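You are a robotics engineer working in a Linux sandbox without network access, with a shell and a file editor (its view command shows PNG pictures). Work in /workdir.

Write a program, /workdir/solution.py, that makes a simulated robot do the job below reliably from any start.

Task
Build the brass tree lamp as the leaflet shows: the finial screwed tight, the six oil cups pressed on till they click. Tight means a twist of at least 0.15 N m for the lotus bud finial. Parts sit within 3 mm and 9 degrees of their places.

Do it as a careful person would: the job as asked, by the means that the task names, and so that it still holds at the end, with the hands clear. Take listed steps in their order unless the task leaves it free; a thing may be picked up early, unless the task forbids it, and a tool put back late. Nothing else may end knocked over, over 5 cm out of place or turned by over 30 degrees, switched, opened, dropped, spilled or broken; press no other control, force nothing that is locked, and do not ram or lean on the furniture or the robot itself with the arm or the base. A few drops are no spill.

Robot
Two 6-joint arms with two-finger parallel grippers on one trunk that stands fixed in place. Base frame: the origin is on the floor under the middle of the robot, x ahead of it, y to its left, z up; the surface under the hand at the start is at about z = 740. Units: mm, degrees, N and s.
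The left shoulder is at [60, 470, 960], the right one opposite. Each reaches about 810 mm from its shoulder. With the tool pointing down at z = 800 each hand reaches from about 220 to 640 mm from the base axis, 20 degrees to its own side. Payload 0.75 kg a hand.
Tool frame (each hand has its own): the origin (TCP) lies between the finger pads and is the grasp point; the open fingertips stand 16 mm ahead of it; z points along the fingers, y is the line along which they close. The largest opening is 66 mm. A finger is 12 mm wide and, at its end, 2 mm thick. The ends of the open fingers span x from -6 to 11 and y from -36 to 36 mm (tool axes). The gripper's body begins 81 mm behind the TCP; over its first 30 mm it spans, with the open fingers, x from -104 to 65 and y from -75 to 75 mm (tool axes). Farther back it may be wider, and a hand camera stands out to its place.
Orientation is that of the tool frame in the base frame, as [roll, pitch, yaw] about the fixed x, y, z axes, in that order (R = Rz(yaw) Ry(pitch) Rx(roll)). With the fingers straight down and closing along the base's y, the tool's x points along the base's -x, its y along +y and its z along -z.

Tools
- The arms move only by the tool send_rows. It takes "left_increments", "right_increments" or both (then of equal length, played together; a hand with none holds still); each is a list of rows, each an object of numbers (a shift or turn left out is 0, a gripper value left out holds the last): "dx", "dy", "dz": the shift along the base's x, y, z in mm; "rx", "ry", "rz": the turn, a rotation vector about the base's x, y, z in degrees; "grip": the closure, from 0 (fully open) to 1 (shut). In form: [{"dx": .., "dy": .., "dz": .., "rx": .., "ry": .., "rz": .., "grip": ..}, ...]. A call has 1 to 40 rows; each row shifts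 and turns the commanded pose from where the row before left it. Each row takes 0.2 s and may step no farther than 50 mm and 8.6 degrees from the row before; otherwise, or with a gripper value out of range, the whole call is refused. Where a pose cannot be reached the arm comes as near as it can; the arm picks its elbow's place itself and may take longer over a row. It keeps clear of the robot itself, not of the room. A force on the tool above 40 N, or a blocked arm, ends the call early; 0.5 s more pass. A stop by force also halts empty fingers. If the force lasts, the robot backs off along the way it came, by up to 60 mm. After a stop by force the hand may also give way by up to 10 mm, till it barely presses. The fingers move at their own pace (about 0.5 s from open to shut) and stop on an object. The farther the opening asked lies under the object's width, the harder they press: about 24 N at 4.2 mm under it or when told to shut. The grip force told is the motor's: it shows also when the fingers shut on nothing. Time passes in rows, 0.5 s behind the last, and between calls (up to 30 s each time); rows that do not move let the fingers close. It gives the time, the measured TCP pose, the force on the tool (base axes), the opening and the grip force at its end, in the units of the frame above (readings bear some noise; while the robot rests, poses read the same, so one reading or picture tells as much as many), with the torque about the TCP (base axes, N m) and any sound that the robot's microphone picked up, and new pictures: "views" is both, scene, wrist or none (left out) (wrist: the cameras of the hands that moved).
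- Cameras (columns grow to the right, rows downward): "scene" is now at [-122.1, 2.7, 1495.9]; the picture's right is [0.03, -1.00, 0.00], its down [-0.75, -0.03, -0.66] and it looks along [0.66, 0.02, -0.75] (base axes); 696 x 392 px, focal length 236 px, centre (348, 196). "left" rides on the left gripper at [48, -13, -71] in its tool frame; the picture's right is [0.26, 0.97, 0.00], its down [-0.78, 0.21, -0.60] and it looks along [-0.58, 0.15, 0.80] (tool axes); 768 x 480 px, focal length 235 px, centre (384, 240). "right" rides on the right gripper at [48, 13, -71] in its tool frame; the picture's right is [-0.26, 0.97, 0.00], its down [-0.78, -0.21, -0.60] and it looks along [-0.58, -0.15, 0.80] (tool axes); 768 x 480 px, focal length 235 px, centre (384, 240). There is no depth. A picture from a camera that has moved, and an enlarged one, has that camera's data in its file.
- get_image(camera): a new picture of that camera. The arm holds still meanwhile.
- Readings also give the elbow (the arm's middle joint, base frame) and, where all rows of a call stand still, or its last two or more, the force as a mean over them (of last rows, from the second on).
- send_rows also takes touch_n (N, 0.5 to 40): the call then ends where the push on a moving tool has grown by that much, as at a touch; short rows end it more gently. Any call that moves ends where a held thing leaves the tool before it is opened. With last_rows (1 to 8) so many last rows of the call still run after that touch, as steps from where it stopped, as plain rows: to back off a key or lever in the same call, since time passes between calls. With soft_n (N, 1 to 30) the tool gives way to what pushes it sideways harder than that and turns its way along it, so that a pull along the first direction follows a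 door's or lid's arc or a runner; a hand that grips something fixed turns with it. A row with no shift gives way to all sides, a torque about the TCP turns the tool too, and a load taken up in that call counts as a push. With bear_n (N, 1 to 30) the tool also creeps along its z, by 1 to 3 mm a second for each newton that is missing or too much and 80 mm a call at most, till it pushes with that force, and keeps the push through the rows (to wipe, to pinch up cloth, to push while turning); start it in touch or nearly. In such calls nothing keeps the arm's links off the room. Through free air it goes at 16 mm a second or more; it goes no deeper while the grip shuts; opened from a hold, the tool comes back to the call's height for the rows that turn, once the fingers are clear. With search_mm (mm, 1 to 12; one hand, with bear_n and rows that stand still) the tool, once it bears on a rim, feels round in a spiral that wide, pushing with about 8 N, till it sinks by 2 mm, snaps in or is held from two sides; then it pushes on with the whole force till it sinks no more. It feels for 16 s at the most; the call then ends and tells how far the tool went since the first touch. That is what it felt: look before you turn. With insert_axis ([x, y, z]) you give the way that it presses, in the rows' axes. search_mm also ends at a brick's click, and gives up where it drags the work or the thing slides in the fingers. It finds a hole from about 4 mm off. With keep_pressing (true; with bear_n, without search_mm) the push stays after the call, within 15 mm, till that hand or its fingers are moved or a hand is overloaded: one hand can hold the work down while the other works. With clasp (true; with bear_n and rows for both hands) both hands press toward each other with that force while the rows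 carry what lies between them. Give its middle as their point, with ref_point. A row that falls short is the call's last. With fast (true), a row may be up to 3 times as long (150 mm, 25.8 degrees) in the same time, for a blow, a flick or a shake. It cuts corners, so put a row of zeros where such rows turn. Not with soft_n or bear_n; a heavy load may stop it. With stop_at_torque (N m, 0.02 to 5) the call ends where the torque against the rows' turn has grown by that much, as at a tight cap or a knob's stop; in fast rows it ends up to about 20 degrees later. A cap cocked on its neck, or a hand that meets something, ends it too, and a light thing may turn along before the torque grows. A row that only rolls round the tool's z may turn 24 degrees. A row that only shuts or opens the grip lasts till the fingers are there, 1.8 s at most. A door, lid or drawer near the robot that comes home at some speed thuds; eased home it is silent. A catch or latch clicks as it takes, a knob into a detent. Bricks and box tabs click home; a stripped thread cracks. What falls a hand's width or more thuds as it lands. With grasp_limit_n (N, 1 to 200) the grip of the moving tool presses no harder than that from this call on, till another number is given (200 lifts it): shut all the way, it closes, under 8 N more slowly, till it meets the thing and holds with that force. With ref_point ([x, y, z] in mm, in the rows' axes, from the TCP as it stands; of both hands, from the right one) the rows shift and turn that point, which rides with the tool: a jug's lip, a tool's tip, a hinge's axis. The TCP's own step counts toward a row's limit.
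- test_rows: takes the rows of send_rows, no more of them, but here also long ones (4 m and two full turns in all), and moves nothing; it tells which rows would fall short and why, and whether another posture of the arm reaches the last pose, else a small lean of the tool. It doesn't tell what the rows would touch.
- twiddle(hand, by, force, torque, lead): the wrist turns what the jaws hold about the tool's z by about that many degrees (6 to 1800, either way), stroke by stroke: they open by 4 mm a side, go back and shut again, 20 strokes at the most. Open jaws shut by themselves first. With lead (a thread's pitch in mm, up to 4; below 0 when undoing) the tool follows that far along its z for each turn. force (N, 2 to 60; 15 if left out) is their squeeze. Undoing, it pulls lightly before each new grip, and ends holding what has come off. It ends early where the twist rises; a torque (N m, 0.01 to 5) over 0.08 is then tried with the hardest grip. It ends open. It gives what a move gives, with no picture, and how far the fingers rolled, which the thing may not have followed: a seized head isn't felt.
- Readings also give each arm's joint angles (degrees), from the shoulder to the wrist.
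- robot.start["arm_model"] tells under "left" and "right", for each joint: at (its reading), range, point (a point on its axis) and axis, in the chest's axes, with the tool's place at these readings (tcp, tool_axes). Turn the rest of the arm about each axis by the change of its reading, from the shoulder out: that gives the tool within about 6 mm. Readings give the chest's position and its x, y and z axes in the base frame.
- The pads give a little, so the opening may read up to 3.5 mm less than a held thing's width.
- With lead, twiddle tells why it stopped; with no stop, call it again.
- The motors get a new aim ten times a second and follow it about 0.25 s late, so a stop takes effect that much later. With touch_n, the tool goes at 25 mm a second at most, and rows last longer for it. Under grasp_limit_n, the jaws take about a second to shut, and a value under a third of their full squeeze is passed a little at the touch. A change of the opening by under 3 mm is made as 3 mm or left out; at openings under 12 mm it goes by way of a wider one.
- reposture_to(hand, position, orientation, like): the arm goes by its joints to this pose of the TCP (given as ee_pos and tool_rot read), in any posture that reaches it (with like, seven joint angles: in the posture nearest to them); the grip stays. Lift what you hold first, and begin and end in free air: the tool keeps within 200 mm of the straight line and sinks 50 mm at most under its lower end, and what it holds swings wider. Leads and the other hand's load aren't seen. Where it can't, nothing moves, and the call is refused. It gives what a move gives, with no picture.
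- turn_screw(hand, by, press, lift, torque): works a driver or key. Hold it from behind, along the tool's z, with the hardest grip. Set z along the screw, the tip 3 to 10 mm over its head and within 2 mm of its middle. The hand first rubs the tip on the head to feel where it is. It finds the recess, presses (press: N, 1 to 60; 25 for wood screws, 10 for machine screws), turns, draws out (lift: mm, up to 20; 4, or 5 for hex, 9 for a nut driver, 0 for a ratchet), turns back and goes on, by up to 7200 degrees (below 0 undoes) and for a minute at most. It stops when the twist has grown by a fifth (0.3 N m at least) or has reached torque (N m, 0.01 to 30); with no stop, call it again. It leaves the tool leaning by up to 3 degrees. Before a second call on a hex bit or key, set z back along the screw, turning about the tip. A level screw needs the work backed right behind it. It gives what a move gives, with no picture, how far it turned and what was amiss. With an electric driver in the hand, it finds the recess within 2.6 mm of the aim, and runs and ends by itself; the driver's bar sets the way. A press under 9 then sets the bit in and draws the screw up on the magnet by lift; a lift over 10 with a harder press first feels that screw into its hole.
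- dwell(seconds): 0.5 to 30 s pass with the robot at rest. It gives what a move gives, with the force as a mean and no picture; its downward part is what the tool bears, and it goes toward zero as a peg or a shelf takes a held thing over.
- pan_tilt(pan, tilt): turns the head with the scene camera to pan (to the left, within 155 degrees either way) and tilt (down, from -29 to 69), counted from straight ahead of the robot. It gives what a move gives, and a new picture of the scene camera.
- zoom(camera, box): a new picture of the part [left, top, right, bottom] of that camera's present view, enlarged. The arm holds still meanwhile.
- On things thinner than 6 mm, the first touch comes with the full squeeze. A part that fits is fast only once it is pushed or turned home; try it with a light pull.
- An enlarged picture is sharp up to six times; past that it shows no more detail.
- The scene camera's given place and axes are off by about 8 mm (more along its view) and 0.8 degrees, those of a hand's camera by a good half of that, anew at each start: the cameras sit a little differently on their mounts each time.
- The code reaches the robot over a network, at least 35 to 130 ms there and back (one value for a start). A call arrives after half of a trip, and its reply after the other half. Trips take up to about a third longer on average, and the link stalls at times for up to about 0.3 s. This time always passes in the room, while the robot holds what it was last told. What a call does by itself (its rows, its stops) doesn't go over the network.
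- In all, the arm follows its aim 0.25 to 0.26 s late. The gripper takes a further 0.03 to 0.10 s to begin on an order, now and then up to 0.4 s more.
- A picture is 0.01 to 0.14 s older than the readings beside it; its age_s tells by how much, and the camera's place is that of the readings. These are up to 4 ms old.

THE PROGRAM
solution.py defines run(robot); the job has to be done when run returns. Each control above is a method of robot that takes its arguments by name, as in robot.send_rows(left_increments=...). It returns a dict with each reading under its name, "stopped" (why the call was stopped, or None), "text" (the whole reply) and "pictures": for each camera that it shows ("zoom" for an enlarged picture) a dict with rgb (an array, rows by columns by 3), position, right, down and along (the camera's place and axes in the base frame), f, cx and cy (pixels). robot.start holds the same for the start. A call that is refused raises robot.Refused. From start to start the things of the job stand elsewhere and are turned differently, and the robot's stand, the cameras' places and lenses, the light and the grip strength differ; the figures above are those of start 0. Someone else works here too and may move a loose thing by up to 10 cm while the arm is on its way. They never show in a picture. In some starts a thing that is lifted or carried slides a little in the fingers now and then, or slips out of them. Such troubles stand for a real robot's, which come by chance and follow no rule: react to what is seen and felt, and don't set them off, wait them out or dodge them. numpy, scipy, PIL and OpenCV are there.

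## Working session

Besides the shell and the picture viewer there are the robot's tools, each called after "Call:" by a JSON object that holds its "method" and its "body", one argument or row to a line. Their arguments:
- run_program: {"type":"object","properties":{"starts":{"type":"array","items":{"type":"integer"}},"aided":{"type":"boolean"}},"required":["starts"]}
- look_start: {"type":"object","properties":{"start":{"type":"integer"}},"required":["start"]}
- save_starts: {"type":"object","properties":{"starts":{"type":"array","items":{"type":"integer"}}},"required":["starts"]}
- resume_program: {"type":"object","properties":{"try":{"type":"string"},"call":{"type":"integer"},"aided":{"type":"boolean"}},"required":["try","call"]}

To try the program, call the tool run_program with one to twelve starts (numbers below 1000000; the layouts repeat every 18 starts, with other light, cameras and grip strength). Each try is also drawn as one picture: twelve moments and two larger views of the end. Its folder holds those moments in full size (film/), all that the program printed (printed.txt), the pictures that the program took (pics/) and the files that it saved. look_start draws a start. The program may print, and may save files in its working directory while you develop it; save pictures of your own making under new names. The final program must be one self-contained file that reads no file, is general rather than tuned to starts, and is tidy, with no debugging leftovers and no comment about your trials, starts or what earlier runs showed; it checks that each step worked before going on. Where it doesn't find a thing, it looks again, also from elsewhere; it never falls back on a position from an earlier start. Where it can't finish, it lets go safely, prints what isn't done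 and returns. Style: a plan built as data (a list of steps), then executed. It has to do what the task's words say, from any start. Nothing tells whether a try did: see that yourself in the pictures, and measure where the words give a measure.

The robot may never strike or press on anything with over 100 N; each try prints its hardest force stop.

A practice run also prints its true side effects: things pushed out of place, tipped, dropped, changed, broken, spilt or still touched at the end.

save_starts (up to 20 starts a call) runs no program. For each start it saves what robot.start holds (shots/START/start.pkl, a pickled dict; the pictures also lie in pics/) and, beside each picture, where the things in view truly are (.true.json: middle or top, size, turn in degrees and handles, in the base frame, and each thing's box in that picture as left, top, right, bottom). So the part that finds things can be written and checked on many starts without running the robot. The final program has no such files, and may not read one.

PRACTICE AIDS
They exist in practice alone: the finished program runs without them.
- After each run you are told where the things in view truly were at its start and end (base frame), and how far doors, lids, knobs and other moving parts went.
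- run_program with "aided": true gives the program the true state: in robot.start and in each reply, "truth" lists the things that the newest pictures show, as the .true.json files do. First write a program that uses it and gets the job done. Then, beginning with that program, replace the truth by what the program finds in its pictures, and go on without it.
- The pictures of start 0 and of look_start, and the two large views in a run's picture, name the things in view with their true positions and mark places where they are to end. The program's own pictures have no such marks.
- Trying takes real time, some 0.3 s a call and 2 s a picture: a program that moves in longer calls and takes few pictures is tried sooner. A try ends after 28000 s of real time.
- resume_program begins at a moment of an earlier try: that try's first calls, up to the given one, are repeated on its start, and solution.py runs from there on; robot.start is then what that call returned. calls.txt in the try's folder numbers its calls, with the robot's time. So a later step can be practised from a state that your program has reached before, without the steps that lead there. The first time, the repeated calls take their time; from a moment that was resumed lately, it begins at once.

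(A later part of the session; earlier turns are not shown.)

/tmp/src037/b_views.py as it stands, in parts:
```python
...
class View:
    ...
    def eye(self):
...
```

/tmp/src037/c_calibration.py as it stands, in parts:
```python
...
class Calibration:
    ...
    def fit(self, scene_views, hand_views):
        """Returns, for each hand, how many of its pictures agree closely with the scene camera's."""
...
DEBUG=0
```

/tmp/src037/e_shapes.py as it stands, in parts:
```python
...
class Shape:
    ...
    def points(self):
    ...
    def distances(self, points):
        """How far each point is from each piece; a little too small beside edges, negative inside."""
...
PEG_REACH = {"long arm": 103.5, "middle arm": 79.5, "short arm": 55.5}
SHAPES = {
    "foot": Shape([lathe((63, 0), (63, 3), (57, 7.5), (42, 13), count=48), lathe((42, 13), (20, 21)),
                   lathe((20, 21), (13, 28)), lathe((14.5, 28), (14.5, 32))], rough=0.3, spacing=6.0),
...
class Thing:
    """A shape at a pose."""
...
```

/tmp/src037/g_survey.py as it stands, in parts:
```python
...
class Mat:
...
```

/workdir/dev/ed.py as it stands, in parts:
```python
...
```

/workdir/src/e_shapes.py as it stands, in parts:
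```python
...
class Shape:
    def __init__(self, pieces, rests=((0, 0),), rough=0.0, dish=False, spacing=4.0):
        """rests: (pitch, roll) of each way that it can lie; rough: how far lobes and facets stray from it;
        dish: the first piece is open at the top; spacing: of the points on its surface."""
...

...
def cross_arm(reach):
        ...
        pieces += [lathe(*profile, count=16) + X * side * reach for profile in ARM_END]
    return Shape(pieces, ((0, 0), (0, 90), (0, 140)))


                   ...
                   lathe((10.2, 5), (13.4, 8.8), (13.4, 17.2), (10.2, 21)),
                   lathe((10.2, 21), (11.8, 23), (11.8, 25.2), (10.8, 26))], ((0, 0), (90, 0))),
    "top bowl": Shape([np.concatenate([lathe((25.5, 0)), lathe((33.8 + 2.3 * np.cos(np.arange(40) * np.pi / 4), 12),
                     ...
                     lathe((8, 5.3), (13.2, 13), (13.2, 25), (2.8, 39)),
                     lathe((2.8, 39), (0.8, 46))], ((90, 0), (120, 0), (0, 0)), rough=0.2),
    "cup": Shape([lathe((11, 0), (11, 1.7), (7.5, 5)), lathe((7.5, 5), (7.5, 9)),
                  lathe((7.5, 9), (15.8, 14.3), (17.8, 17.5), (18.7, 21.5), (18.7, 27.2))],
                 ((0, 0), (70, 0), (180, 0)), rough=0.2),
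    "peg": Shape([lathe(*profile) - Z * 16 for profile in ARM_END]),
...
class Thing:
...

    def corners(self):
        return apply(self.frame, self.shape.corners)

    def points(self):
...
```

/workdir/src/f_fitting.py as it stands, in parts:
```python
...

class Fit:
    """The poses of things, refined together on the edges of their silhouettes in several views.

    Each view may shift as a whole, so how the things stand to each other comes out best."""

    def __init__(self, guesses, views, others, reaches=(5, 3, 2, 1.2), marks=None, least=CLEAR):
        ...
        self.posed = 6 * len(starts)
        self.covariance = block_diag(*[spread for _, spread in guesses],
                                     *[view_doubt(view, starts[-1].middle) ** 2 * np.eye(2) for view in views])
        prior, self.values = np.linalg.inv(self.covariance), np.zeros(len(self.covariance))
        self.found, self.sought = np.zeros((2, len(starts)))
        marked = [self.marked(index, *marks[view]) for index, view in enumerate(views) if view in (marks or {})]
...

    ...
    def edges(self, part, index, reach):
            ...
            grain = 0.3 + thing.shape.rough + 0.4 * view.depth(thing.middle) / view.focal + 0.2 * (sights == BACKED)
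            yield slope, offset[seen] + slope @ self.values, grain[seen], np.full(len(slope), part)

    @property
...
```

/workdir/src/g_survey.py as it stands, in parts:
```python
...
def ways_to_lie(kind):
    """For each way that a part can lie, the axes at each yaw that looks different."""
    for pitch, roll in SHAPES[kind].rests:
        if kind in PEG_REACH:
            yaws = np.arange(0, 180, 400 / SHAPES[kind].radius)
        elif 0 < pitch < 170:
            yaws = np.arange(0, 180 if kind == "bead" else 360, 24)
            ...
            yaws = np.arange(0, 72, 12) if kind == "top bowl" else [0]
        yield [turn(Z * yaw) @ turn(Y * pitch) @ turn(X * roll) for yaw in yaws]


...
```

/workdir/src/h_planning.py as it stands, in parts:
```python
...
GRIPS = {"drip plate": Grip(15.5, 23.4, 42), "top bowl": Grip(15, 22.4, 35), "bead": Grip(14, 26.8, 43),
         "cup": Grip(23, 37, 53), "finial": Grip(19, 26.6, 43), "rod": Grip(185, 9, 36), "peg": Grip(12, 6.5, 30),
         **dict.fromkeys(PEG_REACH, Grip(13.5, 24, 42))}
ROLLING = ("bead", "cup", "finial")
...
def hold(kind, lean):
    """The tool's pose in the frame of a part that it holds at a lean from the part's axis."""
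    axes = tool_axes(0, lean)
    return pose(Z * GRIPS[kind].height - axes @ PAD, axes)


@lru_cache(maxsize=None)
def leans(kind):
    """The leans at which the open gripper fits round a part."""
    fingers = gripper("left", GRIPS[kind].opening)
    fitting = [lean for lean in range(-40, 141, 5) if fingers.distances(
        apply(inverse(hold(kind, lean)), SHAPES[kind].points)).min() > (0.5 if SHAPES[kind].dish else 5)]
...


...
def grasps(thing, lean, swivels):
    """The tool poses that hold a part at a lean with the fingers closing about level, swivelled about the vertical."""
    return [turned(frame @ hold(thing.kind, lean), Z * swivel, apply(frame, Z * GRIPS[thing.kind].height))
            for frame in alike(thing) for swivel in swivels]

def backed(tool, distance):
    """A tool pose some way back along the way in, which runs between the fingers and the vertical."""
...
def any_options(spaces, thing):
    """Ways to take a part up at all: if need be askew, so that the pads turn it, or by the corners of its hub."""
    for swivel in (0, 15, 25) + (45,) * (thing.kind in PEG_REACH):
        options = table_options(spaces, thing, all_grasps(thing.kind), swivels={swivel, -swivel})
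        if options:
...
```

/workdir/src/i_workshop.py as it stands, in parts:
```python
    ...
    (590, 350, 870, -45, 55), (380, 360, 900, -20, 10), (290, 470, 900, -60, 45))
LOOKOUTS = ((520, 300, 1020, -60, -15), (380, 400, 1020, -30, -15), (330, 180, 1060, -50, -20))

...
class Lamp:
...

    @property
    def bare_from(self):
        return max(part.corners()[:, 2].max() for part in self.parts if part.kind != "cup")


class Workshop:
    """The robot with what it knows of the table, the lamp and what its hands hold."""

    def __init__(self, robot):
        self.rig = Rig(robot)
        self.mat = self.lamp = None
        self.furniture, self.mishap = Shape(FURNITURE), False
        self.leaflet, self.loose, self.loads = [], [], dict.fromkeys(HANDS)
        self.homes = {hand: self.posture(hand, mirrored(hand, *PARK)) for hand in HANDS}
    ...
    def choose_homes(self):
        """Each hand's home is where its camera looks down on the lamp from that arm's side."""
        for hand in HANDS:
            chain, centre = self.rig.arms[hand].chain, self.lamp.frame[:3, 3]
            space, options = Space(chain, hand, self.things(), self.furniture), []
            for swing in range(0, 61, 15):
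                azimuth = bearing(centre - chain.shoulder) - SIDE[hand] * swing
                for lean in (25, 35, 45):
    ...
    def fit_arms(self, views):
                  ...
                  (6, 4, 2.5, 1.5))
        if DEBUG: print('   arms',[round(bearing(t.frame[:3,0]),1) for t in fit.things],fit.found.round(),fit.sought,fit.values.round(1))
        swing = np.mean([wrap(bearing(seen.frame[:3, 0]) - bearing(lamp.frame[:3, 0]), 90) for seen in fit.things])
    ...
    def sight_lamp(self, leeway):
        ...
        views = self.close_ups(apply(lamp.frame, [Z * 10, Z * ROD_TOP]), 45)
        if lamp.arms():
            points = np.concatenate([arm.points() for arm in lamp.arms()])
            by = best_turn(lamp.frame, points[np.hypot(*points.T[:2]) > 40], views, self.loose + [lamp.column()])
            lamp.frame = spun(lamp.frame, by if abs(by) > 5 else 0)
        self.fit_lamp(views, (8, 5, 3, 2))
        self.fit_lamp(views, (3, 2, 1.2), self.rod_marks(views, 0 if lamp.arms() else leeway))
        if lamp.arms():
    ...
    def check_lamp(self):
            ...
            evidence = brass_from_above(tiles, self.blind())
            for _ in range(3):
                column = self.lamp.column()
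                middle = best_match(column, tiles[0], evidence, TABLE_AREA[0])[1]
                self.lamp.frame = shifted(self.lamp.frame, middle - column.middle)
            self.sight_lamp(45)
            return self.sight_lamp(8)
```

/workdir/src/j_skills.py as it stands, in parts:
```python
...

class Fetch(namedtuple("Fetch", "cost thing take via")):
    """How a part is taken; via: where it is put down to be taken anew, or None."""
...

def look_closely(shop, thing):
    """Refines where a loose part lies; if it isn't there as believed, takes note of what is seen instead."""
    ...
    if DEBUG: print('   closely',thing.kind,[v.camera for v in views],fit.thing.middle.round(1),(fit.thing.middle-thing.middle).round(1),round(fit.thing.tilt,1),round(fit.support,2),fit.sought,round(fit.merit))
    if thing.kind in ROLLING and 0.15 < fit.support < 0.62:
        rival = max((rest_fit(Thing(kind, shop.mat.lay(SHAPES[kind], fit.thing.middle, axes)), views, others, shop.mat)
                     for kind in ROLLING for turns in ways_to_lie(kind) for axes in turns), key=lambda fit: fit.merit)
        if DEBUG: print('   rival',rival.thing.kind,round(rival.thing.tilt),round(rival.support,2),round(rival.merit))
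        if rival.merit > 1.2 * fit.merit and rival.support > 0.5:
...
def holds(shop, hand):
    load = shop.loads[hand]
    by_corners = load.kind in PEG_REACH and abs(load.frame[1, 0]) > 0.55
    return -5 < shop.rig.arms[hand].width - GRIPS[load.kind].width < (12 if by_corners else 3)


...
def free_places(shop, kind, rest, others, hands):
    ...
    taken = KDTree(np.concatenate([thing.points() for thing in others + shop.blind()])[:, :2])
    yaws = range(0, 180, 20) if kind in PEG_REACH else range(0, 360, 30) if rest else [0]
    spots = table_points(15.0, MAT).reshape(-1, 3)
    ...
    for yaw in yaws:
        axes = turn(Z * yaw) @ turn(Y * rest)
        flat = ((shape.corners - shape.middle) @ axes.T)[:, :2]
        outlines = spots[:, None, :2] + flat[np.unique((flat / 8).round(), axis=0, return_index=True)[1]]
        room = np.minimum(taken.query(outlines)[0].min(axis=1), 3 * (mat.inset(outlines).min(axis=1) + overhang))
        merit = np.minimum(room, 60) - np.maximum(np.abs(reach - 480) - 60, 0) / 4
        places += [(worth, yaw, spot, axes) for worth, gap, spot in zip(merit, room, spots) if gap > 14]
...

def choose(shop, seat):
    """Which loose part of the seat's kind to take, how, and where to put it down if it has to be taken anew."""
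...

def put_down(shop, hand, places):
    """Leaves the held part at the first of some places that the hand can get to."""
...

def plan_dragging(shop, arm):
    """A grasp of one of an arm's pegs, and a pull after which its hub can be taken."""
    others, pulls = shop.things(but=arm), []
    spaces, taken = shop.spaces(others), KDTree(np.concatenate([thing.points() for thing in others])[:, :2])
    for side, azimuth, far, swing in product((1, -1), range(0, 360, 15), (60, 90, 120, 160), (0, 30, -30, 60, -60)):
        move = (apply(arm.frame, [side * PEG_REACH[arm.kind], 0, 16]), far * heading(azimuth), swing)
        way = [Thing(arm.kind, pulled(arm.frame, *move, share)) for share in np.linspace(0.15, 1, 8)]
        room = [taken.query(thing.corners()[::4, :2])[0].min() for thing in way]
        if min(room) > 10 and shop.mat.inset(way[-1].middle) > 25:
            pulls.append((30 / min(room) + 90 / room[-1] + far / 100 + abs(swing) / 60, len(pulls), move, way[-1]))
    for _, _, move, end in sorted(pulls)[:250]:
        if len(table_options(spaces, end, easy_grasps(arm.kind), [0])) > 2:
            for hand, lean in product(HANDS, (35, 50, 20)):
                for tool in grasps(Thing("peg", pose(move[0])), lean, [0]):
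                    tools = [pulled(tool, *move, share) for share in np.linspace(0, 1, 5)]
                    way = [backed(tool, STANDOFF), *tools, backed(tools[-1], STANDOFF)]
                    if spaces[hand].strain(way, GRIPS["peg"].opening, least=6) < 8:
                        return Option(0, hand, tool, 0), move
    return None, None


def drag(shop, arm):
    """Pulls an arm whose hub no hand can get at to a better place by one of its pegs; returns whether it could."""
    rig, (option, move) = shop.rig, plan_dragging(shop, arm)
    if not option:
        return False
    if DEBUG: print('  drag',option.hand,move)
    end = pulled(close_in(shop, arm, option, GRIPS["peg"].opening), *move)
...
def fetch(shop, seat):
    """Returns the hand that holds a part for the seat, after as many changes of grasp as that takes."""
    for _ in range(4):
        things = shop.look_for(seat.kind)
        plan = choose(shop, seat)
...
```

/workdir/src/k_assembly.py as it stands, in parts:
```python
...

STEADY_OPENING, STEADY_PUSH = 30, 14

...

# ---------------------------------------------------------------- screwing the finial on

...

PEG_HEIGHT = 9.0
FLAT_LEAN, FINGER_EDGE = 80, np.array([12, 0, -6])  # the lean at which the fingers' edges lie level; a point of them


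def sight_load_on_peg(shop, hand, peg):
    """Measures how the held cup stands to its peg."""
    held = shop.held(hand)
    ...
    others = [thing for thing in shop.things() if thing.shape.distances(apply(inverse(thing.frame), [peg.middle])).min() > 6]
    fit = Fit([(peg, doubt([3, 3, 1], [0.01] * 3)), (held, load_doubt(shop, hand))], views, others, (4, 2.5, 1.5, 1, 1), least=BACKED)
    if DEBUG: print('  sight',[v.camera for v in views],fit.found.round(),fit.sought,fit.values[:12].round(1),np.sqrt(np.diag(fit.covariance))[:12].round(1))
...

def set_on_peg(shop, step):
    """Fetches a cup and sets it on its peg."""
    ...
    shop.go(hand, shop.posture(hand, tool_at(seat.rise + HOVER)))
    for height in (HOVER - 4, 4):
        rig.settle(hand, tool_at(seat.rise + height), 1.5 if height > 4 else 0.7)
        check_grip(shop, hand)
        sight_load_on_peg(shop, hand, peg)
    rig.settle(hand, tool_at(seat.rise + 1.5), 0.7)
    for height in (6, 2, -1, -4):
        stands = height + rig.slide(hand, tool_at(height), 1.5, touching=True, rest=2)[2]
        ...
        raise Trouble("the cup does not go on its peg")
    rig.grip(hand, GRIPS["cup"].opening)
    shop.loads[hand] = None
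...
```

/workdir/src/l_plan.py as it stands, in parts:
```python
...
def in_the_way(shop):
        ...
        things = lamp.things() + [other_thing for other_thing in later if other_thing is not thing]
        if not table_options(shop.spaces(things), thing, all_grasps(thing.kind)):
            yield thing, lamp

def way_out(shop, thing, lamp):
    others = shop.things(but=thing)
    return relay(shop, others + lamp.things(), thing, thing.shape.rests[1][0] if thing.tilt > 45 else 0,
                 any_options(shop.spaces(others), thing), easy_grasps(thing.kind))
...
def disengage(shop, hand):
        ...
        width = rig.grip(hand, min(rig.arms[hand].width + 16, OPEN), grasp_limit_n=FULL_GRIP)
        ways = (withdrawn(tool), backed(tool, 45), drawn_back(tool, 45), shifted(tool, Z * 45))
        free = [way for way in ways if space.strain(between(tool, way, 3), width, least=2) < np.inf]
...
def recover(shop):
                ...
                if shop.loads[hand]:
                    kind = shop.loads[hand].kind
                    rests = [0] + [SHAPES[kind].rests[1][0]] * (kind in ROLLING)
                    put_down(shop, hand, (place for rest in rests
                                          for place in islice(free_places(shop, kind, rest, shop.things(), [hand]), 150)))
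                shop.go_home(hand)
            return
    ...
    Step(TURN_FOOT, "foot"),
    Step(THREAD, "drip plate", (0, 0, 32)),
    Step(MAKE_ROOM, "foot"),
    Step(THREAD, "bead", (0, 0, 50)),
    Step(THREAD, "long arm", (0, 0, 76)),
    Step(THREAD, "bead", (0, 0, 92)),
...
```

```bash
cd /workdir/dev; export OMP_NUM_THREADS=1; python3 - <<'E'
from ed import *
sub('i','LOOKOUTS = ((520, 300, 1020, -60, -15), (380, 400, 1020, -30, -15), (330, 180, 1060, -50, -20))','LOOKOUTS = ((500, 300, 1000, -60, -10), (380, 400, 1020, -30, -15), (330, 200, 1020, -50, -15))')
# --- rests as plain angles
sub('e','rests=((0, 0),), rough','rests=(0,), rough')
sub('e','rests: (pitch, roll) of each way that it can lie;','rests: the tilts at which it can lie (see tipped);')
sub('e','((0, 0), (0, 90), (0, 140))','(0, 90, -90, 137, -137)')
sub('e','((0, 0), (90, 0))','(0, 90)')
sub('e','((90, 0), (120, 0), (0, 0))','(0, 90, 120)')
sub('e','''(18.7, 27.2))],
                 ((0, 0), (70, 0), (180, 0)), rough=0.2)''','''(18.7, 27.2))],
                 (0, 70, 180), rough=0.2)''')
sub('e','''@lru_cache(maxsize=None)
def gripper(''','''def tipped(kind, yaw, rest):
    """The axes of a part that lies at a yaw and a tilt; an arm rolls about its length."""
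    return turn(Z * yaw) @ turn((X if kind in PEG_REACH else Y) * rest)


@lru_cache(maxsize=None)
def gripper(''')
sub('e','''    def corners(self):
        return apply(self.frame, self.shape.corners)
''','''    @property
    def side_rest(self):
        """The tilt at which it lies on its side, or 0 if it can't."""
        return (*self.shape.rests, 0)[1]

    @property
    def grasp(self):
        """What it is taken by: an arm that has rolled over offers only the ends of its hub."""
        return "hub" if self.kind in PEG_REACH and self.tilt > 45 else self.kind

    def corners(self):
        return apply(self.frame, self.shape.corners)
''')
sub('g','''    for pitch, roll in SHAPES[kind].rests:''','''    for rest in SHAPES[kind].rests:''')
sub('g','elif 0 < pitch < 170:','elif 0 < rest < 170:')
sub('g','[turn(Z * yaw) @ turn(Y * pitch) @ turn(X * roll) for yaw in yaws]','[tipped(kind, yaw, rest) for yaw in yaws]')
# --- grasps
sub('h','''"peg": Grip(12, 6.5, 30),
         **dict.fromkeys(PEG_REACH, Grip(13.5, 24, 42))}''','''"peg": Grip(1, 20, 38),
         "hub": Grip(9.5, 24, 42), **dict.fromkeys(PEG_REACH, Grip(13.5, 24, 42))}''')
sub('h','''    axes = tool_axes(0, lean)
    return pose(Z * GRIPS[kind].height - axes @ PAD, axes)
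''','''    axes, short = (tool_axes(90, lean), 15) if kind == "hub" else (tool_axes(0, lean), 0)  # short of the hub's tubes
    return pose(Z * GRIPS[kind].height - axes @ (PAD + Z * short), axes)
''')
sub('h','''    fingers = gripper("left", GRIPS[kind].opening)
''','''    if kind == "hub":
        return [side * lean for lean in range(40, 171, 10) for side in (1, -1)]
    fingers = gripper("left", GRIPS[kind].opening)
''')
sub('h','''    return [turned(frame @ hold(thing.kind, lean), Z * swivel, apply(frame, Z * GRIPS[thing.kind].height))''','''    return [turned(frame @ hold(thing.grasp, lean), Z * swivel, apply(frame, Z * GRIPS[thing.grasp].height))''')
sub('h','''    for swivel in (0, 15, 25) + (45,) * (thing.kind in PEG_REACH):
        options = table_options(spaces, thing, all_grasps(thing.kind), swivels={swivel, -swivel})''','''    for swivel in (0, 15, 25) + (45,) * (thing.grasp in PEG_REACH):
        options = table_options(spaces, thing, all_grasps(thing.grasp), swivels={swivel, -swivel})''')
sub('h','''def backed(tool, distance):''','''def dish_grasps(arm, side):
    """The tool poses with the fingers on either side of the dish at one end of an arm, each with a cost."""
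    dish = arm.frame @ pose([side * PEG_REACH[arm.kind], 0, 16])
    return [(abs(swivel) / 40, spun(dish, spin + swivel) @ hold("peg", lean))
            for swivel, spin, lean in product((0, 20, -20, 40, -40), (0, 180), (20, 35, 50, 65, -25))]


def backed(tool, distance):''')
# --- skills
sub('j','''    yaws = range(0, 180, 20) if kind in PEG_REACH else range(0, 360, 30) if rest else [0]''','''    yaws = range(0, 360, 30) if rest else range(0, 180, 20) if kind in PEG_REACH else [0]''')
sub('j','''        axes = turn(Z * yaw) @ turn(Y * rest)
''','''        axes = tipped(kind, yaw, rest)
''')
sub('j','''        merit = np.minimum(room, 60) - np.maximum(np.abs(reach - 480) - 60, 0) / 4''','''        merit = np.minimum(room, 60) + np.minimum(mat.inset(spots), 80) / 6 - np.maximum(np.abs(reach - 480) - 60, 0) / 4''')
sub('j','''    if thing.kind in ROLLING and 0.15 < fit.support < 0.62:
        rival = max((rest_fit(Thing(kind, shop.mat.lay(SHAPES[kind], fit.thing.middle, axes)), views, others, shop.mat)
                     for kind in ROLLING for turns in ways_to_lie(kind) for axes in turns), key=lambda fit: fit.merit)
''','''    if 0.15 < fit.support < 0.62:
        rival = max((rest_fit(Thing(kind, shop.mat.lay(SHAPES[kind], fit.thing.middle, axes)), views, others, shop.mat)
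                     for kind, axes in look_alikes(fit.thing)), key=lambda fit: fit.merit)
''')
sub('j','''def look_closely(shop, thing):''','''def look_alikes(thing):
    """Kinds of parts, each with its axes, that a part may have been mistaken for."""
    if thing.kind in ROLLING:
        return [(kind, axes) for kind in ROLLING for turns in ways_to_lie(kind) for axes in turns]
    return [(thing.kind, tipped(thing.kind, bearing(thing.frame[:3, 0]), rest)) for rest in thing.shape.rests]


def look_closely(shop, thing):''')
between('j','def choose(shop, seat):','def put_down(','''def change_of_grasp(shop, thing, seats):
    """A way to put a part down so that it can then be taken for its seat, or at least lies more upright."""
    others = shop.things(but=thing)
    takes, stages = any_options(shop.spaces(others), thing), [(0, seats)]
    if thing.tilt > 45:
        easy = easy_grasps(thing.kind)
        stages += [(0, easy) if thing.grasp == "hub" else (thing.side_rest, seats), (thing.side_rest, easy)]
    return next(filter(None, (relay(shop, others, thing, rest, takes, goals) for rest, goals in stages)), None)


def choose(shop, seat):
    """Which loose part of the seat's kind to take, how, and where to put it down if it has to be taken anew."""
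    seats, plans = seat_options(shop.spaces(shop.lamp.things()), seat, all_grasps(seat.kind)), []
    candidates = sorted((thing for thing in shop.loose if thing.kind == seat.kind and seats),
                        key=lambda thing: length(thing.middle - seat.frame[:3, 3]))
    for thing in candidates:
        takes = table_options(shop.spaces(shop.things(but=thing)), thing, seats) if thing.grasp == thing.kind else {}
        if DEBUG: print('  choose',thing.kind,thing.middle.round(),{k[0][0]+str(k[1]):(round(takes[k].cost,1),round(seats[k].cost,1),round(seats[k].above)) for k in takes})
        plans += [Fetch(takes[key].cost + 1.5 * seats[key].cost, thing, takes[key], None) for key in takes]
        if plans and min(plans).cost < 1.5 * min(seats.values()).cost + AWKWARD:
            return min(plans)
    for thing in candidates:
        plan = change_of_grasp(shop, thing, seats)
        if plan:
            if DEBUG: print('  relay',thing.kind,thing.middle.round(),plan.take.hand,round(plan.cost,1),plan.via.middle.round(),round(plan.via.tilt),round(bearing(plan.via.frame[:3,0])))
            return min(plans + [plan._replace(cost=plan.cost + 2)])
    return min(plans, default=None)


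''')
sub('j','''class Fetch(''','''AWKWARD = 7.0  # by how much a plan may cost more than the best seating before a change of grasp is thought of


class Fetch(''')
between('j','def plan_dragging(shop, arm):','def drag(shop, arm):','''def plan_dragging(shop, arm):
    """A grasp of one of an arm's ends, and a pull after which its hub can be taken."""
    others, pulls = shop.things(but=arm), []
    spaces, taken = shop.spaces(others), KDTree(np.concatenate([thing.points() for thing in others])[:, :2])

    def strain(hand, tools):
        way = [backed(tools[0], STANDOFF), *tools, backed(tools[-1], STANDOFF)]
        return spaces[hand].strain(way, GRIPS["peg"].opening, least=5)

    takes = {side: sorted(Option(cost + strain(hand, [tool]), hand, tool, 0)
                          for cost, tool in dish_grasps(arm, side) for hand in HANDS)[:12] for side in (1, -1)}
    for side, azimuth, far, swing in product([side for side in takes if takes[side][0].cost < 9], range(0, 360, 15),
                                             (25, 45, 70, 100, 130, 160), (0, 30, -30, 60, -60)):
        move = (apply(arm.frame, [side * PEG_REACH[arm.kind], 0, 16]), far * heading(azimuth), swing)
        way = [Thing(arm.kind, pulled(arm.frame, *move, share)) for share in np.linspace(0.15, 1, 8)]
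        room = [taken.query(thing.corners()[::4, :2])[0].min() for thing in way]
        if min(room) > 6 and shop.mat.inset(way[-1].middle) > 14:
            pulls.append((30 / min(room) + 90 / room[-1] + far / 100 + abs(swing) / 60, len(pulls), side, move, way[-1]))
    for _, _, side, move, end in sorted(pulls)[:400]:
        if len(table_options(spaces, end, all_grasps(arm.kind), [0])) > 2:
            for option in takes[side]:
                if strain(option.hand, [pulled(option.tool, *move, share) for share in np.linspace(0, 1, 5)]) < 8:
                    return option, move
    return None, None


''')
sub('j','''    """Pulls an arm whose hub no hand can get at to a better place by one of its pegs; returns whether it could."""
    rig, (option, move) = shop.rig, plan_dragging(shop, arm)
''','''    """Pulls an arm whose hub no hand can get at to a better place by one of its ends; returns whether it could."""
    rig, (option, move) = shop.rig, plan_dragging(shop, arm)
''')
sub('j','''    for _ in range(4):
        things = shop.look_for(seat.kind)''','''    for hand in HANDS:
        if shop.loads[hand] and shop.loads[hand].kind == seat.kind:
            return hand
    for _ in range(5):
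        things = shop.look_for(seat.kind)''')
# --- plan
sub('l','thing.shape.rests[1][0] if thing.tilt > 45 else 0','thing.side_rest if thing.tilt > 45 else 0')
sub('l','''all_grasps(thing.kind)):
            yield thing, lamp''','''all_grasps(thing.grasp)):
            yield thing, lamp''')
sub('l','''                    kind = shop.loads[hand].kind
                    rests = [0] + [SHAPES[kind].rests[1][0]] * (kind in ROLLING)
                    put_down(shop, hand, (place for rest in rests
                                          for place in islice(free_places(shop, kind, rest, shop.things(), [hand]), 150)))
''','''                    load = shop.loads[hand]
                    put_down(shop, hand, (place for rest in (0, load.side_rest) for place in islice(
                        free_places(shop, load.kind, rest, shop.things(), [hand]), 150)))
''')
sub('l','''    Step(THREAD, "drip plate", (0, 0, 32)),
''','''    Step(MAKE_ROOM, "foot"),
    Step(THREAD, "drip plate", (0, 0, 32)),
''')
E
python3 t62.py 2>&1 | grep -v "^\[\|^ " | cut -c1-200; sed -i 's/PLAN\[2\]/PLAN[3]/' t61.py;  python3 t61.py 17 | cut -c1-200
```

```text
2 [464.36 140.46 749.78] [('drip plate', array([521., -54.])), ('long arm', array([450., 272.])), ('short arm', array([560., 112.])), ('cup', array([338., 180.])), ('cup', array([335., 123.])), ('fini
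short arm Fetch(cost=np.float64(7.272896627547716), thing=<base.Thing object at 0x7f8ec757e6d0>, take=Option(cost=np.float64(2.2698891787523436), hand='left', tool=array([[  0.03,  -1.  ,   0.02, 560.
('left', 19.938154493457777, -88.12858065157698) (array([558.44, 167.77, 764.62]), array([17.68, 17.68,  0.  ]), 0) 1.455522060394287
3 [464.81 141.2  750.21] [('long arm', array([450., 272.])), ('short arm', array([560., 112.])), ('cup', array([338., 180.])), ('cup', array([335., 123.])), ('finial', array([402.,  -9.]))] [434.35 14
short arm None {}
('left', 34.93815246304556, -88.1461406809659) (array([558.44, 167.77, 764.62]), array([17.68, 17.68,  0.  ]), 0) 2.125034809112549
short arm None
right 50.0 47.99999999999999 (array([642.06, -99.47, 764.5 ]), array([ -41.41, -154.55,    0.  ]), 0) 1.9993000030517578
[ 602.59 -198.55  761.  ] -92.0 [] Fetch(cost=np.float64(7.698684486006082), thing=<base.Thing object at 0x7f8865754730>, take=Option(cost=np.float64(2.8102220648799467), hand='right', tool=array([[  
       [   0.94,   -0.03,    0.34, -203.76],
       [   0.34,    0.  ,   -0.94,  767.55],
       [   0.  ,    0.  ,    0.  ,    1.  ]]), above=0), via=<base.Thing object at 0x7f8850156270>)
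```

```bash
cd /workdir/dev; export OMP_NUM_THREADS=1; python3 - <<'E'
from ed import *
between('k','STEADY_OPENING, STEADY_PUSH','# ---------------------------------------------------------------- screwing','''FORK = 24  # the fingers' opening round the dish of an arm that they keep from turning


def plan_steadying(shop, hand, busy):
    """A way to put the fingers round the end of an arm, clear of the postures that the other hand is busy in."""
    space = Space(shop.rig.arms[hand].chain, hand,
                  shop.things() + [body for q in busy for body in shop.rig.bodies(other(hand), q)], shop.furniture)
    return min(Option(cost + 200 / PEG_REACH[arm.kind] + space.strain([tool, withdrawn(tool)], GRIPS["peg"].opening),
                      hand, tool, 0)
               for arm in shop.lamp.arms() for side in (1, -1) for cost, tool in dish_grasps(shop.lamp.placed(arm), side))


@contextmanager
def steadied(shop, option):
    """Meanwhile one hand keeps the lamp from turning; it doesn't clamp the arm, as that would load the stack."""
    rig, hand, tool = shop.rig, option.hand, option.tool
    if option.cost == np.inf:
        yield
        return
    rig.grip(hand, GRIPS["peg"].opening)
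    shop.go(hand, shop.posture(hand, withdrawn(tool)))
    rig.settle(hand, between(tool, withdrawn(tool), 2)[0], 2.0)
    rig.settle(hand, tool, 1.5)
    rig.grip(hand, FORK)
    if DEBUG: print('  steady',hand,shop.posture(hand,tool),angle(tool[:3,2],-Z),tool[:3,3],(rig.tool(hand)-tool)[:3,3],rig.arms[hand].width)
    try:
        yield
    finally:
        if DEBUG: print('  steadied',(rig.tool(hand)-tool)[:3,3],rig.arms[hand].width)
        rig.grip(hand, GRIPS["peg"].opening)
        rig.slide(hand, withdrawn(tool), 8.0)


''')
sub('l','''backed(tool, 45), drawn_back(tool, 45), shifted''','''backed(tool, 45), shifted(tool, -45 * tool[:3, 2]), shifted''')
# --- lamp sighting
sub('i','''        if DEBUG: print('   arms',''','''        if fit.found.sum() < 0.25 * (fit.sought.sum() - 50):
            raise Trouble("the lamp's arms are not where they were")
        if DEBUG: print('   arms',''')
sub('i','''        if lamp.arms():
            points = np.concatenate([arm.points() for arm in lamp.arms()])
            by = best_turn(lamp.frame, points[np.hypot(*points.T[:2]) > 40], views, self.loose + [lamp.column()])
            lamp.frame = spun(lamp.frame, by if abs(by) > 5 else 0)
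        self.fit_lamp(views, (8, 5, 3, 2))
''','''        for _ in range(3):
            if lamp.arms():
                points = np.concatenate([arm.points() for arm in lamp.arms()])
                by = best_turn(lamp.frame, points[np.hypot(*points.T[:2]) > 40], views, self.loose + [lamp.column()])
                lamp.frame = spun(lamp.frame, by if abs(by) > 5 else 0)
            if length(self.fit_lamp(views, (8, 5, 3, 2)).values[:2]) < 3.5:
                break
''')
# --- swell
sub('f','''    Each view may shift as a whole, so how the things stand to each other comes out best."""''','''    Each view may shift as a whole, so how the things stand to each other comes out best.
    Each silhouette may swell a little, as blur and reflections make it, so its size tells little of its distance."""''')
sub('f','''        self.covariance = block_diag(*[spread for _, spread in guesses],
                                     *[view_doubt(view, starts[-1].middle) ** 2 * np.eye(2) for view in views])
''','''        self.covariance = block_diag(*[spread for _, spread in guesses],
                                     *[view_doubt(view, starts[-1].middle) ** 2 * np.eye(2) for view in views],
                                     SWELL ** 2 * np.eye(len(self.sights)))
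''')
sub('f','''            yield slope, offset[seen] + slope @ self.values, grain[seen], np.full(len(slope), part)
''','''            offset = offset[seen] + slope @ self.values
            slope[:, list(self.sights).index((part, index)) - len(self.sights)] = 1
            yield slope, offset, grain[seen], np.full(len(slope), part)
''')
sub('f','''class Fit:''','''SWELL = 0.3


class Fit:''')
# --- cup: feel for the peg
between('k','''    rig.settle(hand, tool_at(seat.rise + 1.5), 0.7)
    for height in (6, 2, -1, -4):''','''    rig.grip(hand, GRIPS["cup"].opening)''','''    ahead = turn(Z * bearing(option.tool[:3, 2]))
    if not any(drops_on_peg(rig, hand, shifted(tool_at(0), ahead @ offset)) for offset in PEG_SEARCH):
        raise Trouble("the cup does not go on its peg")
''')
sub('k','''def set_on_peg(shop, step):''','''def drops_on_peg(rig, hand, tool):
    """Lowers the held cup toward a pose of the tool; where it comes to stand on the peg, lifts it off again."""
    rig.settle(hand, shifted(tool, Z * (PEG_HEIGHT + 2)), 0.7)
    for height in (6, 2, -1, -4):
        stands = height + rig.slide(hand, shifted(tool, Z * height), 1.5, touching=True, rest=2)[2]
        if DEBUG: print('   peg',height,round(stands,1))
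        if stands < 3:
            return True
        if stands > 8 and height < 0:
            break
    rig.slide(hand, shifted(tool, Z * (PEG_HEIGHT + 5)), 4.0, touching=True)
    return False


def set_on_peg(shop, step):''')
sub('k','''PEG_HEIGHT = 9.0
''','''PEG_HEIGHT = 9.0
PEG_SEARCH = ((0, 0, 0), (-2.2, 0, 0), (2.2, 0, 0), (-4.2, 0, 0), (4.2, 0, 0), (0, 2.2, 0), (0, -2.2, 0))
''')
E
cat > t63.py <<'E'
from base import *
import base
# cup/peg sightings with and without swell
for run in sys.argv[1:]:
  V=loadsnaps(run,500,2000);G={}
  for v in V:
    if [t.kind for t in v.things]==['peg','cup']: G.setdefault(v.n,[]).append(v)
  shops={}
  for i in range(14,26,2):
    try: s=undump(run,i);shops[s.n]=s
    except Exception: pass
  for n,vs in G.items():
    shop=shops[max(k for k in shops if k<n)];peg,held=vs[0].things;hand=min(HANDS,key=lambda h:length(vs[0].tools[h][:3,3]-held.middle));T=vs[0].tools[hand];out=[]
    others=[t for t in shop.lamp.things() if t.shape.distances(apply(inverse(t.frame),[peg.middle])).min()>6]
    R=turn(Z*bearing(T[:3,2]))
    for sw in (1e-3,0.3,0.6):
      base.SWELL=sw;ld=doubt([2.0,0.7,2.0],[0.5,2.5,0.5],T[:3,:3])
      h=Fit([(held,ld)],vs,shop.lamp.things(),(4,2.5,1.5,1),least=BACKED).thing
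      f=Fit([(peg,doubt([3,3,1],[.01]*3)),(h,ld)],vs,others,(4,2.5,1.5,1,1),least=BACKED)
      rel=(f.things[0].frame-f.thing.frame)[:3,3]-(peg.frame-held.frame)[:3,3];out.append((rel@R).round(1).tolist()[:2])
    print(run,n,''.join(v.camera[0] for v in vs),out)
E
python3 t63.py 037_start33 037_start41 037_start30
```

```text
037_start33 817 lrs [[0.7, 0.2], [1.3, 0.4], [1.2, 0.4]]
037_start33 825 srl [[1.2, -0.0], [1.8, 0.2], [0.8, -0.0]]
037_start33 905 rls [[-0.9, -0.7], [-1.1, -0.2], [-1.1, -0.1]]
037_start33 909 slr [[0.0, 0.2], [0.1, 0.3], [-0.1, 0.6]]
037_start33 956 rls [[0.7, -0.5], [0.1, -0.4], [-0.6, -0.3]]
037_start33 960 srl [[0.1, -0.0], [0.0, -0.1], [-1.2, 0.1]]
037_start33 1011 rsl [[-3.1, -0.6], [-3.2, -0.4], [-3.2, -0.4]]
037_start33 1019 srl [[0.1, -0.3], [0.1, 0.2], [0.1, 0.2]]
037_start33 1096 lr [[2.5, 0.1], [2.4, 0.1], [2.2, 0.2]]
037_start33 1102 r [[2.0, -0.4], [2.4, -0.4], [2.9, -0.5]]
037_start33 1153 rl [[2.0, -0.5], [1.2, -0.4], [1.3, -0.4]]
037_start33 1159 lr [[2.0, -0.3], [-1.4, 0.2], [-1.6, 0.2]]
037_start33 1203 rl [[2.5, -0.4], [2.1, -0.3], [2.0, -0.3]]
037_start33 1205 r [[1.4, 0.0], [1.7, -0.0], [2.2, -0.1]]
037_start33 1255 rl [[2.0, -0.8], [1.5, -0.6], [1.7, -0.7]]
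037_start33 1262 rl [[0.3, 0.1], [-0.1, 0.2], [-0.1, 0.2]]
037_start33 1315 rls [[-0.8, -0.8], [-0.8, -0.5], [-0.5, -0.3]]
037_start33 1323 rls [[0.2, 0.3], [-0.2, 0.2], [-0.2, 0.2]]
037_start41 776 rls [[0.1, -0.4], [0.3, -0.5], [0.4, -0.5]]
037_start41 782 lsr [[-0.0, -0.0], [0.1, 0.0], [0.2, 0.0]]
037_start41 828 slr [[0.4, 0.5], [-0.8, 0.2], [-1.2, 0.0]]
037_start41 836 lsr [[0.0, 0.1], [-0.2, 0.0], [-1.4, -0.2]]
037_start41 881 rls [[-0.9, -0.4], [-1.0, -0.6], [-0.8, -0.6]]
037_start41 889 lrs [[-0.9, -0.1], [-0.2, 0.1], [-0.1, -0.1]]
037_start41 941 srl [[-0.8, 0.7], [-1.1, 0.9], [-1.2, 1.0]]
037_start41 949 lsr [[0.1, 0.0], [-0.3, 0.2], [-0.5, 0.3]]
037_start41 1026 rls [[-0.3, 0.9], [-0.3, 1.1], [-0.3, 1.1]]
037_start41 1031 lrs [[0.3, -0.2], [0.2, -0.1], [0.1, -0.0]]
037_start41 1083 lrs [[0.3, 0.7], [0.2, 0.6], [-0.2, 0.5]]
037_start41 1088 rsl [[0.2, -0.4], [0.0, -0.5], [-0.2, -0.6]]
037_start30 801 slr [[0.6, -0.2], [0.7, -0.3], [0.9, -0.3]]
037_start30 805 slr [[0.4, -0.2], [-0.1, -0.2], [0.3, -0.2]]
037_start30 852 slr [[2.1, -0.7], [2.1, -0.5], [2.3, -0.3]]
037_start30 856 lrs [[-0.7, 0.2], [-0.9, 0.3], [-0.9, 0.3]]
037_start30 911 slr [[-1.0, -0.5], [-0.6, -0.5], [-0.8, -0.5]]
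037_start30 915 lrs [[-1.7, -0.3], [-1.8, -0.2], [-2.0, -0.3]]
037_start30 962 lr [[-1.5, 1.3], [-1.8, 1.2], [-1.8, 1.1]]
037_start30 969 lr [[0.4, 0.5], [-0.2, -0.2], [-0.3, -0.1]]
037_start30 1056 rls [[0.4, -1.0], [0.7, -0.6], [1.7, -0.4]]
037_start30 1062 srl [[-0.3, -0.3], [-0.3, -0.1], [-0.1, -0.0]]
037_start30 1116 lrs [[-2.9, -0.0], [-2.9, -0.2], [-3.0, -0.2]]
037_start30 1121 lsr [[-0.3, -0.0], [-0.2, -0.1], [-0.3, -0.2]]
```

```bash
cd /workdir/dev; export OMP_NUM_THREADS=1; cp /tmp/src037/f_fitting.py ../src/; sed -i 's/for sw in (1e-3,0.3,0.6):/for sw in ([3,3,1],[2.5,2.5,2.5],[1.2,1.2,1.2]):/; s/base.SWELL=sw;//; s/doubt(\[3,3,1\],\[.01\]\*3)/doubt(sw,[.01]*3)/; s/tolist()\[:2\]/tolist()/' t63.py; python3 t63.py 037_start33 037_start30 036_start25 | cut -c10-
```

```text
33 817 lrs [[0.7, 0.2, -1.5], [1.0, 0.3, -1.6], [0.6, 0.3, -1.5]]
33 825 srl [[1.2, -0.0, -0.1], [1.2, 0.0, -0.2], [0.4, -0.1, 0.2]]
33 905 rls [[-0.9, -0.7, -0.6], [-0.9, -0.5, -0.7], [-0.9, -0.5, -0.6]]
33 909 slr [[0.0, 0.2, -0.2], [0.1, 0.2, -0.2], [0.0, 0.2, -0.2]]
33 956 rls [[0.7, -0.5, -0.8], [0.7, -0.5, -0.8], [0.7, -0.5, -0.8]]
33 960 srl [[0.1, -0.0, 0.2], [0.1, -0.0, 0.2], [0.1, -0.0, 0.2]]
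33 1011 rsl [[-3.0, -0.6, 1.1], [-3.1, -0.6, 1.0], [-3.1, -0.7, 1.0]]
33 1019 srl [[0.2, -0.3, -0.1], [0.1, -0.3, -0.2], [0.2, -0.3, -0.2]]
33 1096 lr [[2.5, 0.1, 0.1], [2.3, 0.1, 0.2], [1.9, 0.1, 0.4]]
33 1102 r [[2.0, -0.4, -0.4], [1.8, -0.4, -0.3], [0.7, -0.2, 0.1]]
33 1153 rl [[2.0, -0.5, 0.1], [1.8, -0.5, 0.1], [0.9, -0.4, 0.4]]
33 1159 lr [[2.0, -0.3, -0.4], [1.9, -0.3, -0.4], [1.1, -0.2, -0.1]]
33 1203 rl [[2.5, -0.4, -0.6], [2.5, -0.4, -0.6], [1.0, -0.3, -0.1]]
33 1205 r [[1.4, 0.0, -0.3], [1.4, 0.0, -0.3], [0.4, 0.2, 0.1]]
33 1255 rl [[2.0, -0.8, 0.3], [2.0, -0.8, 0.3], [1.1, -0.6, 0.7]]
33 1262 rl [[0.3, 0.1, -0.0], [0.3, 0.1, 0.0], [0.2, 0.1, 0.1]]
33 1315 rls [[-0.8, -0.8, 2.6], [-0.8, -0.7, 2.6], [-0.5, -0.5, 2.9]]
33 1323 rls [[0.2, 0.3, 0.6], [0.0, -0.0, 0.3], [0.2, 0.2, 0.6]]
30 801 slr [[0.6, -0.2, -1.9], [0.6, -0.2, -2.0], [0.4, -0.2, -1.9]]
30 805 slr [[0.4, -0.2, 0.2], [0.4, -0.2, 0.2], [0.3, -0.2, 0.2]]
30 852 slr [[2.1, -0.7, 0.9], [1.9, -0.9, 0.8], [2.0, -0.8, 0.8]]
30 856 lrs [[-0.7, 0.2, -0.5], [-0.9, 0.3, -0.6], [-0.8, 0.2, -0.5]]
30 911 slr [[-1.0, -0.5, -0.4], [-1.1, -0.6, -0.5], [-1.0, -0.5, -0.5]]
30 915 lrs [[-1.7, -0.3, 0.3], [-1.4, -0.2, -0.6], [-1.7, -0.3, 0.2]]
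30 962 lr [[-1.5, 1.4, 1.9], [-0.8, 0.1, 0.8], [-0.6, 0.4, 1.1]]
30 969 lr [[0.4, 0.5, 0.5], [0.8, -0.0, 0.0], [0.7, 0.1, 0.2]]
30 1056 rls [[0.4, -1.0, 1.3], [1.1, -0.8, 0.7], [0.1, -1.0, 1.6]]
30 1062 srl [[-0.3, -0.3, 0.1], [-0.3, -0.3, 0.1], [-0.3, -0.2, 0.1]]
30 1116 lrs [[-2.9, -0.0, 0.0], [-2.9, -0.1, -0.3], [-2.8, -0.0, -0.1]]
30 1121 lsr [[-0.3, -0.0, -0.0], [-0.3, -0.0, -0.1], [-0.3, -0.0, -0.0]]
25 817 lrs [[-2.7, -0.7, -0.1], [-2.6, -0.7, -0.0], [-2.6, -0.7, -0.1]]
25 822 lsr [[0.0, 0.1, -0.3], [-0.1, 0.1, -0.2], [0.1, 0.1, -0.3]]
25 869 rls [[-0.8, -0.1, 2.1], [-0.8, -0.1, 2.1], [-0.8, -0.1, 2.1]]
25 875 rls [[-0.6, 0.2, -0.6], [-0.5, 0.1, -0.5], [-0.6, 0.1, -0.6]]
25 930 rsl [[-3.3, 1.2, 1.2], [-3.4, 1.2, 1.0], [-3.3, 1.2, 1.1]]
25 934 srl [[0.2, -0.2, 0.1], [0.2, -0.2, 0.0], [0.3, -0.2, 0.1]]
25 990 lr [[-2.8, 0.1, 0.6], [-2.6, 0.1, 0.3], [-2.6, 0.1, 0.4]]
25 997 rl [[-0.6, 0.1, 0.7], [-0.6, 0.1, 0.7], [-0.6, 0.1, 0.7]]
25 1072 srl [[-0.0, 0.2, 1.4], [-0.0, 0.1, 1.4], [-0.0, 0.2, 1.4]]
25 1075 rl [[-0.1, 0.0, 0.0], [-0.1, -0.0, 0.1], [-0.1, 0.0, 0.1]]
25 1133 lsr [[-4.0, 0.4, 1.7], [-4.0, 0.3, 1.7], [-4.0, 0.4, 1.7]]
25 1136 rl [[0.2, 0.0, 0.0], [0.2, 0.0, 0.0], [0.1, 0.0, 0.0]]
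```

```bash
cd /workdir/dev; export OMP_NUM_THREADS=1; python3 - <<'E'
from ed import *
sub('k','def sight_load_on_peg(shop, hand, peg):\n    """Measures how the held cup stands to its peg."""','def sight_load_on_peg(shop, hand, peg, leeway):\n    """Measures how the held cup stands to its peg, which may be off by about the leeway."""')
sub('k','doubt([3, 3, 1], [0.01] * 3)), (held','doubt([leeway] * 3, [0.01] * 3)), (held')
sub('k','''    for height in (HOVER - 4, 4):
        rig.settle(hand, tool_at(seat.rise + height), 1.5 if height > 4 else 0.7)
        check_grip(shop, hand)
        sight_load_on_peg(shop, hand, peg)''','''    for height, leeway in ((HOVER - 4, 1.7), (4, 1.0)):
        rig.settle(hand, tool_at(seat.rise + height), 0.8 * leeway)
        check_grip(shop, hand)
        sight_load_on_peg(shop, hand, peg, leeway)''')
E
cat > sim.py <<'E'
from lay import *
def room(shop,out):
  for thing,lamp in list(in_the_way(shop)):
    p=way_out(shop,thing,lamp)
    for _ in range(3):
      if p is None and thing.kind in PEG_REACH:
        o,m=plan_dragging(shop,thing)
        if o: thing.frame=pulled(thing.frame,*m);out.append('DRAG');p=way_out(shop,thing,lamp)
    out.append(f'ROOM[{thing.kind},{p and round(p.cost,1)}]')
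    if p: shop.loose.remove(thing);shop.loose.append(p.via)
def seat_of(shop,st):
    k,h=st.kind,st.place[2]
    return Seat(k,shop.lamp.frame@st.part().frame,*((9,0) if k=='cup' else (ROD_TOP-h,max(ROD_SHOULDER-25-h,0))))
def get(shop,st):
    k=st.kind;seat=seat_of(shop,st);o=k.split()[0][:2]+':'
    for i in range(5):
        f=choose(shop,seat)
        if not f and k in PEG_REACH:
            t=[t for t in shop.loose if t.kind==k][0];op,m=plan_dragging(shop,t)
            if op: t.frame=pulled(t.frame,*m);o+='D';continue
        if not f: return o+'FAIL'
        shop.loose.remove(f.thing);o+=f"{f.take.hand[0]}{angle(-f.take.tool[:3,2],f.thing.frame[:3,2]):.0f}"+('^' if f.take.above else '')+('(%.0f)'%f.cost if f.cost>9 else '')
        if f.via is None: return o
        shop.loose.append(f.via);o+='>'
    return o+'FAIL'
def tight(shop):
    spaces,plans=shop.spaces([t for t in shop.things() if t.kind!='finial']),[]
    for hand in HANDS:
        cost,tools=plan_strokes(spaces[hand],shop.lamp.frame@pose((0,0,218)))
        if cost<np.inf:
            s=plan_steadying(shop,other(hand),[shop.posture(hand,t) for t in (tools[0],tools[len(tools)//2],tools[-1])])
            plans.append((cost+min(s.cost,30)/3,hand,len(tools),cost,s))
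    if not plans: return 'TIGHTFAIL'
    _,h,n,c,s=min(plans,key=lambda p:p[0]);return f'T:{h[0]}{n}({c:.0f},{s.cost:.0f},z{s.tool[2,3]:.0f},l{angle(-s.tool[:3,2],Z):.0f})'
def whole(shop,hook=None):
  t0=time.time();f0=shop.lamp.frame;f0=shop.lamp.frame=pose(f0[:3,3],turn(Z*(45+(bearing(f0[:3,0])-45)%90)));out=[]
  by=min((0,12,-12,22,-22),key=lambda by:trouble_with_cups(shop,spun(f0,by))+abs(by)/12);shop.lamp.frame=spun(f0,by);out.append(f'turn{by}')
  for st in PLAN:
    if st.skill is MAKE_ROOM: room(shop,out)
    if st.skill is TIGHTEN: shop.lamp.parts[-1].frame=pose(st.place);out.append(tight(shop));shop.lamp.frame=spun(shop.lamp.frame,-5)
    if st.skill is PRESS_HOME:
        cup=shop.lamp.placed(shop.lamp.parts[-1]);c=plan_pressing(shop.spaces([t for t in shop.things() if length(t.middle-cup.middle)>1],SLACK),cup).cost
        if c>8: out.append('PRESS%.0f'%c)
    if st.skill not in(THREAD,SET_ON_PEG): continue
    if hook: hook(shop,st,out)
    if any(t.kind==st.kind for t in shop.loose): out.append(get(shop,st))
    elif not seat_options(shop.spaces(shop.lamp.things()),seat_of(shop,st),all_grasps('cup')): out.append('SEATFAIL')
    shop.lamp.parts.append(st.part())
  return '%.0fs '%(time.time()-t0)+' '.join(out)
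if __name__=='__main__':
  for s in sys.argv[1:]: print(s,whole(undump(s,1) if '_' in s else fake_shop(int(s))),flush=True)
E
python3 sim.py 0 1 2 3 4 5 6 7 8 > /tmp/s1.txt 2>&1 & python3 sim.py 9 10 11 12 13 14 15 16 17 > /tmp/s2.txt 2>&1; wait; cat /tmp/s1.txt /tmp/s2.txt
```

```text
Still running in the background as job /tmp/bash_jobs.1000/af5f7a4df1a6 (pid 12048).
```

```bash
sleep 100; cat /tmp/s1.txt /tmp/s2.txt
```

```text
0 87s turn0 ROOM[short arm,7.7] dr:r60 be:l60 lo:l45 be:l40 mi:l40 be:l40 sh:l0 be:l0 to:r0>l10 fi:l70 T:l14(2,4,z849,l35) cu:l10 cu:l0 cu:r50 cu:r50 cu:r0>l20
1 77s turn12 dr:r60 be:r60 lo:l45 be:l40 mi:l50 be:l40 sh:l50 be:l40 to:r0(9)>l35 fi:r80 T:l14(2,4,z849,l50) cu:l60 cu:l20 cu:r60 cu:r20 cu:r0>l20
2 78s turn12 ROOM[cup,5.4] dr:r60 be:l60 lo:l45 be:l40 mi:l50 be:l40 sh:l30 be:l40 to:r35 fi:r60 T:l14(2,4,z849,l35) cu:l70^ cu:r40>l20 cu:r40 cu:r10 cu:r40>l30
3 80s turn0 dr:r60 be:l60 lo:l45 be:l40 mi:l30 be:l40 sh:l20 be:l50 to:r35 fi:r90 T:l14(2,4,z849,l35) cu:r60 cu:l20 cu:r20 cu:l40 cu:r0>l20
4 77s turn12 dr:r60 be:l60 lo:l45 be:l40 mi:l40 be:l40 sh:l50 be:l40 to:r35 fi:r80 T:l14(2,4,z849,l35) cu:l60 cu:l20 cu:r30 cu:r40 cu:r100>l40
5 66s turn0 dr:r60 be:l60 lo:l0(9)>r45 be:l40 mi:l40 be:l40 sh:l10(9)>r40 be:l60 to:r35 fi:r80 T:l11(3,4,z849,l50) cu:r60 cu:l50 cu:r30 cu:r40^ cu:r40>l30
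6 75s turn0 dr:r60 be:r40 lo:l0(9)>r45 be:l50 mi:l0>r30 be:l50 sh:l60 be:l60 to:r10 fi:r80 T:r14(2,4,z849,l35) cu:r60 cu:l60 cu:r10 cu:r20 cu:r60
7 92s turn0 dr:r60 be:l60 lo:l45 be:l40 mi:l40^ be:l40 sh:l0 be:l10 to:r35 fi:r80 T:l14(2,4,z849,l35) cu:l30 cu:l20 cu:r30 cu:r40 cu:r0>l20
9 82s turn0 dr:r60 be:r40 lo:r45 be:r40 mi:l0^(10)>r30 be:l50 sh:l60 be:l60 to:r0 fi:r120(9)>r80 T:r14(2,4,z849,l35) cu:r40 cu:l50 cu:r0 cu:r40 cu:r60
10 100s turn0 dr:r60 be:l60 lo:l40(9)>r40 be:l40 mi:l40 be:l40 sh:l20(12)>r40 be:l60 to:r20 fi:r80 T:r14(2,4,z849,l50) cu:r40 cu:r40>l60 cu:r10 cu:r40 cu:r30>l30
11 78s turn-12 dr:r60 be:r40 lo:l45 be:l40 mi:l30 be:l40 sh:l40 be:l40 to:r35 fi:r60 T:l14(2,4,z849,l50) cu:r60 cu:l20 cu:r20 cu:r40 cu:r40>l30
12 74s turn-12 dr:r60 be:l60 lo:l0(9)>r45 be:r40 mi:l10^(12)>r30 be:r40 sh:l60 be:l60 to:r20 fi:r80 T:r14(2,4,z849,l35) cu:r60 cu:r20 cu:r10 cu:r40 cu:r60>l30
13 89s turn0 dr:r60 be:l40 lo:l40 be:l40 mi:l20 be:l40 sh:l10 be:l40 to:r0>l10 fi:r90 T:l14(2,4,z849,l35) cu:l60 cu:l10 cu:r40 cu:r40 cu:r0>l20
14 80s turn0 dr:r60 be:r50 lo:r45 be:r40 mi:l10(9)>r30 be:r40 sh:l40>r10 be:l40>r0 to:r0 fi:r80 T:r14(2,4,z849,l50) cu:r40 cu:r10 cu:r10 cu:r40 cu:r40
15 69s turn-22 dr:r60 be:r60 lo:r45 be:l40 mi:l40 be:l40 sh:l20(10)>r40 be:l60 to:r35 fi:r80 T:l11(3,4,z849,l50) cu:r60 cu:r10>l60 cu:r20 cu:r40 cu:r0>l30
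```

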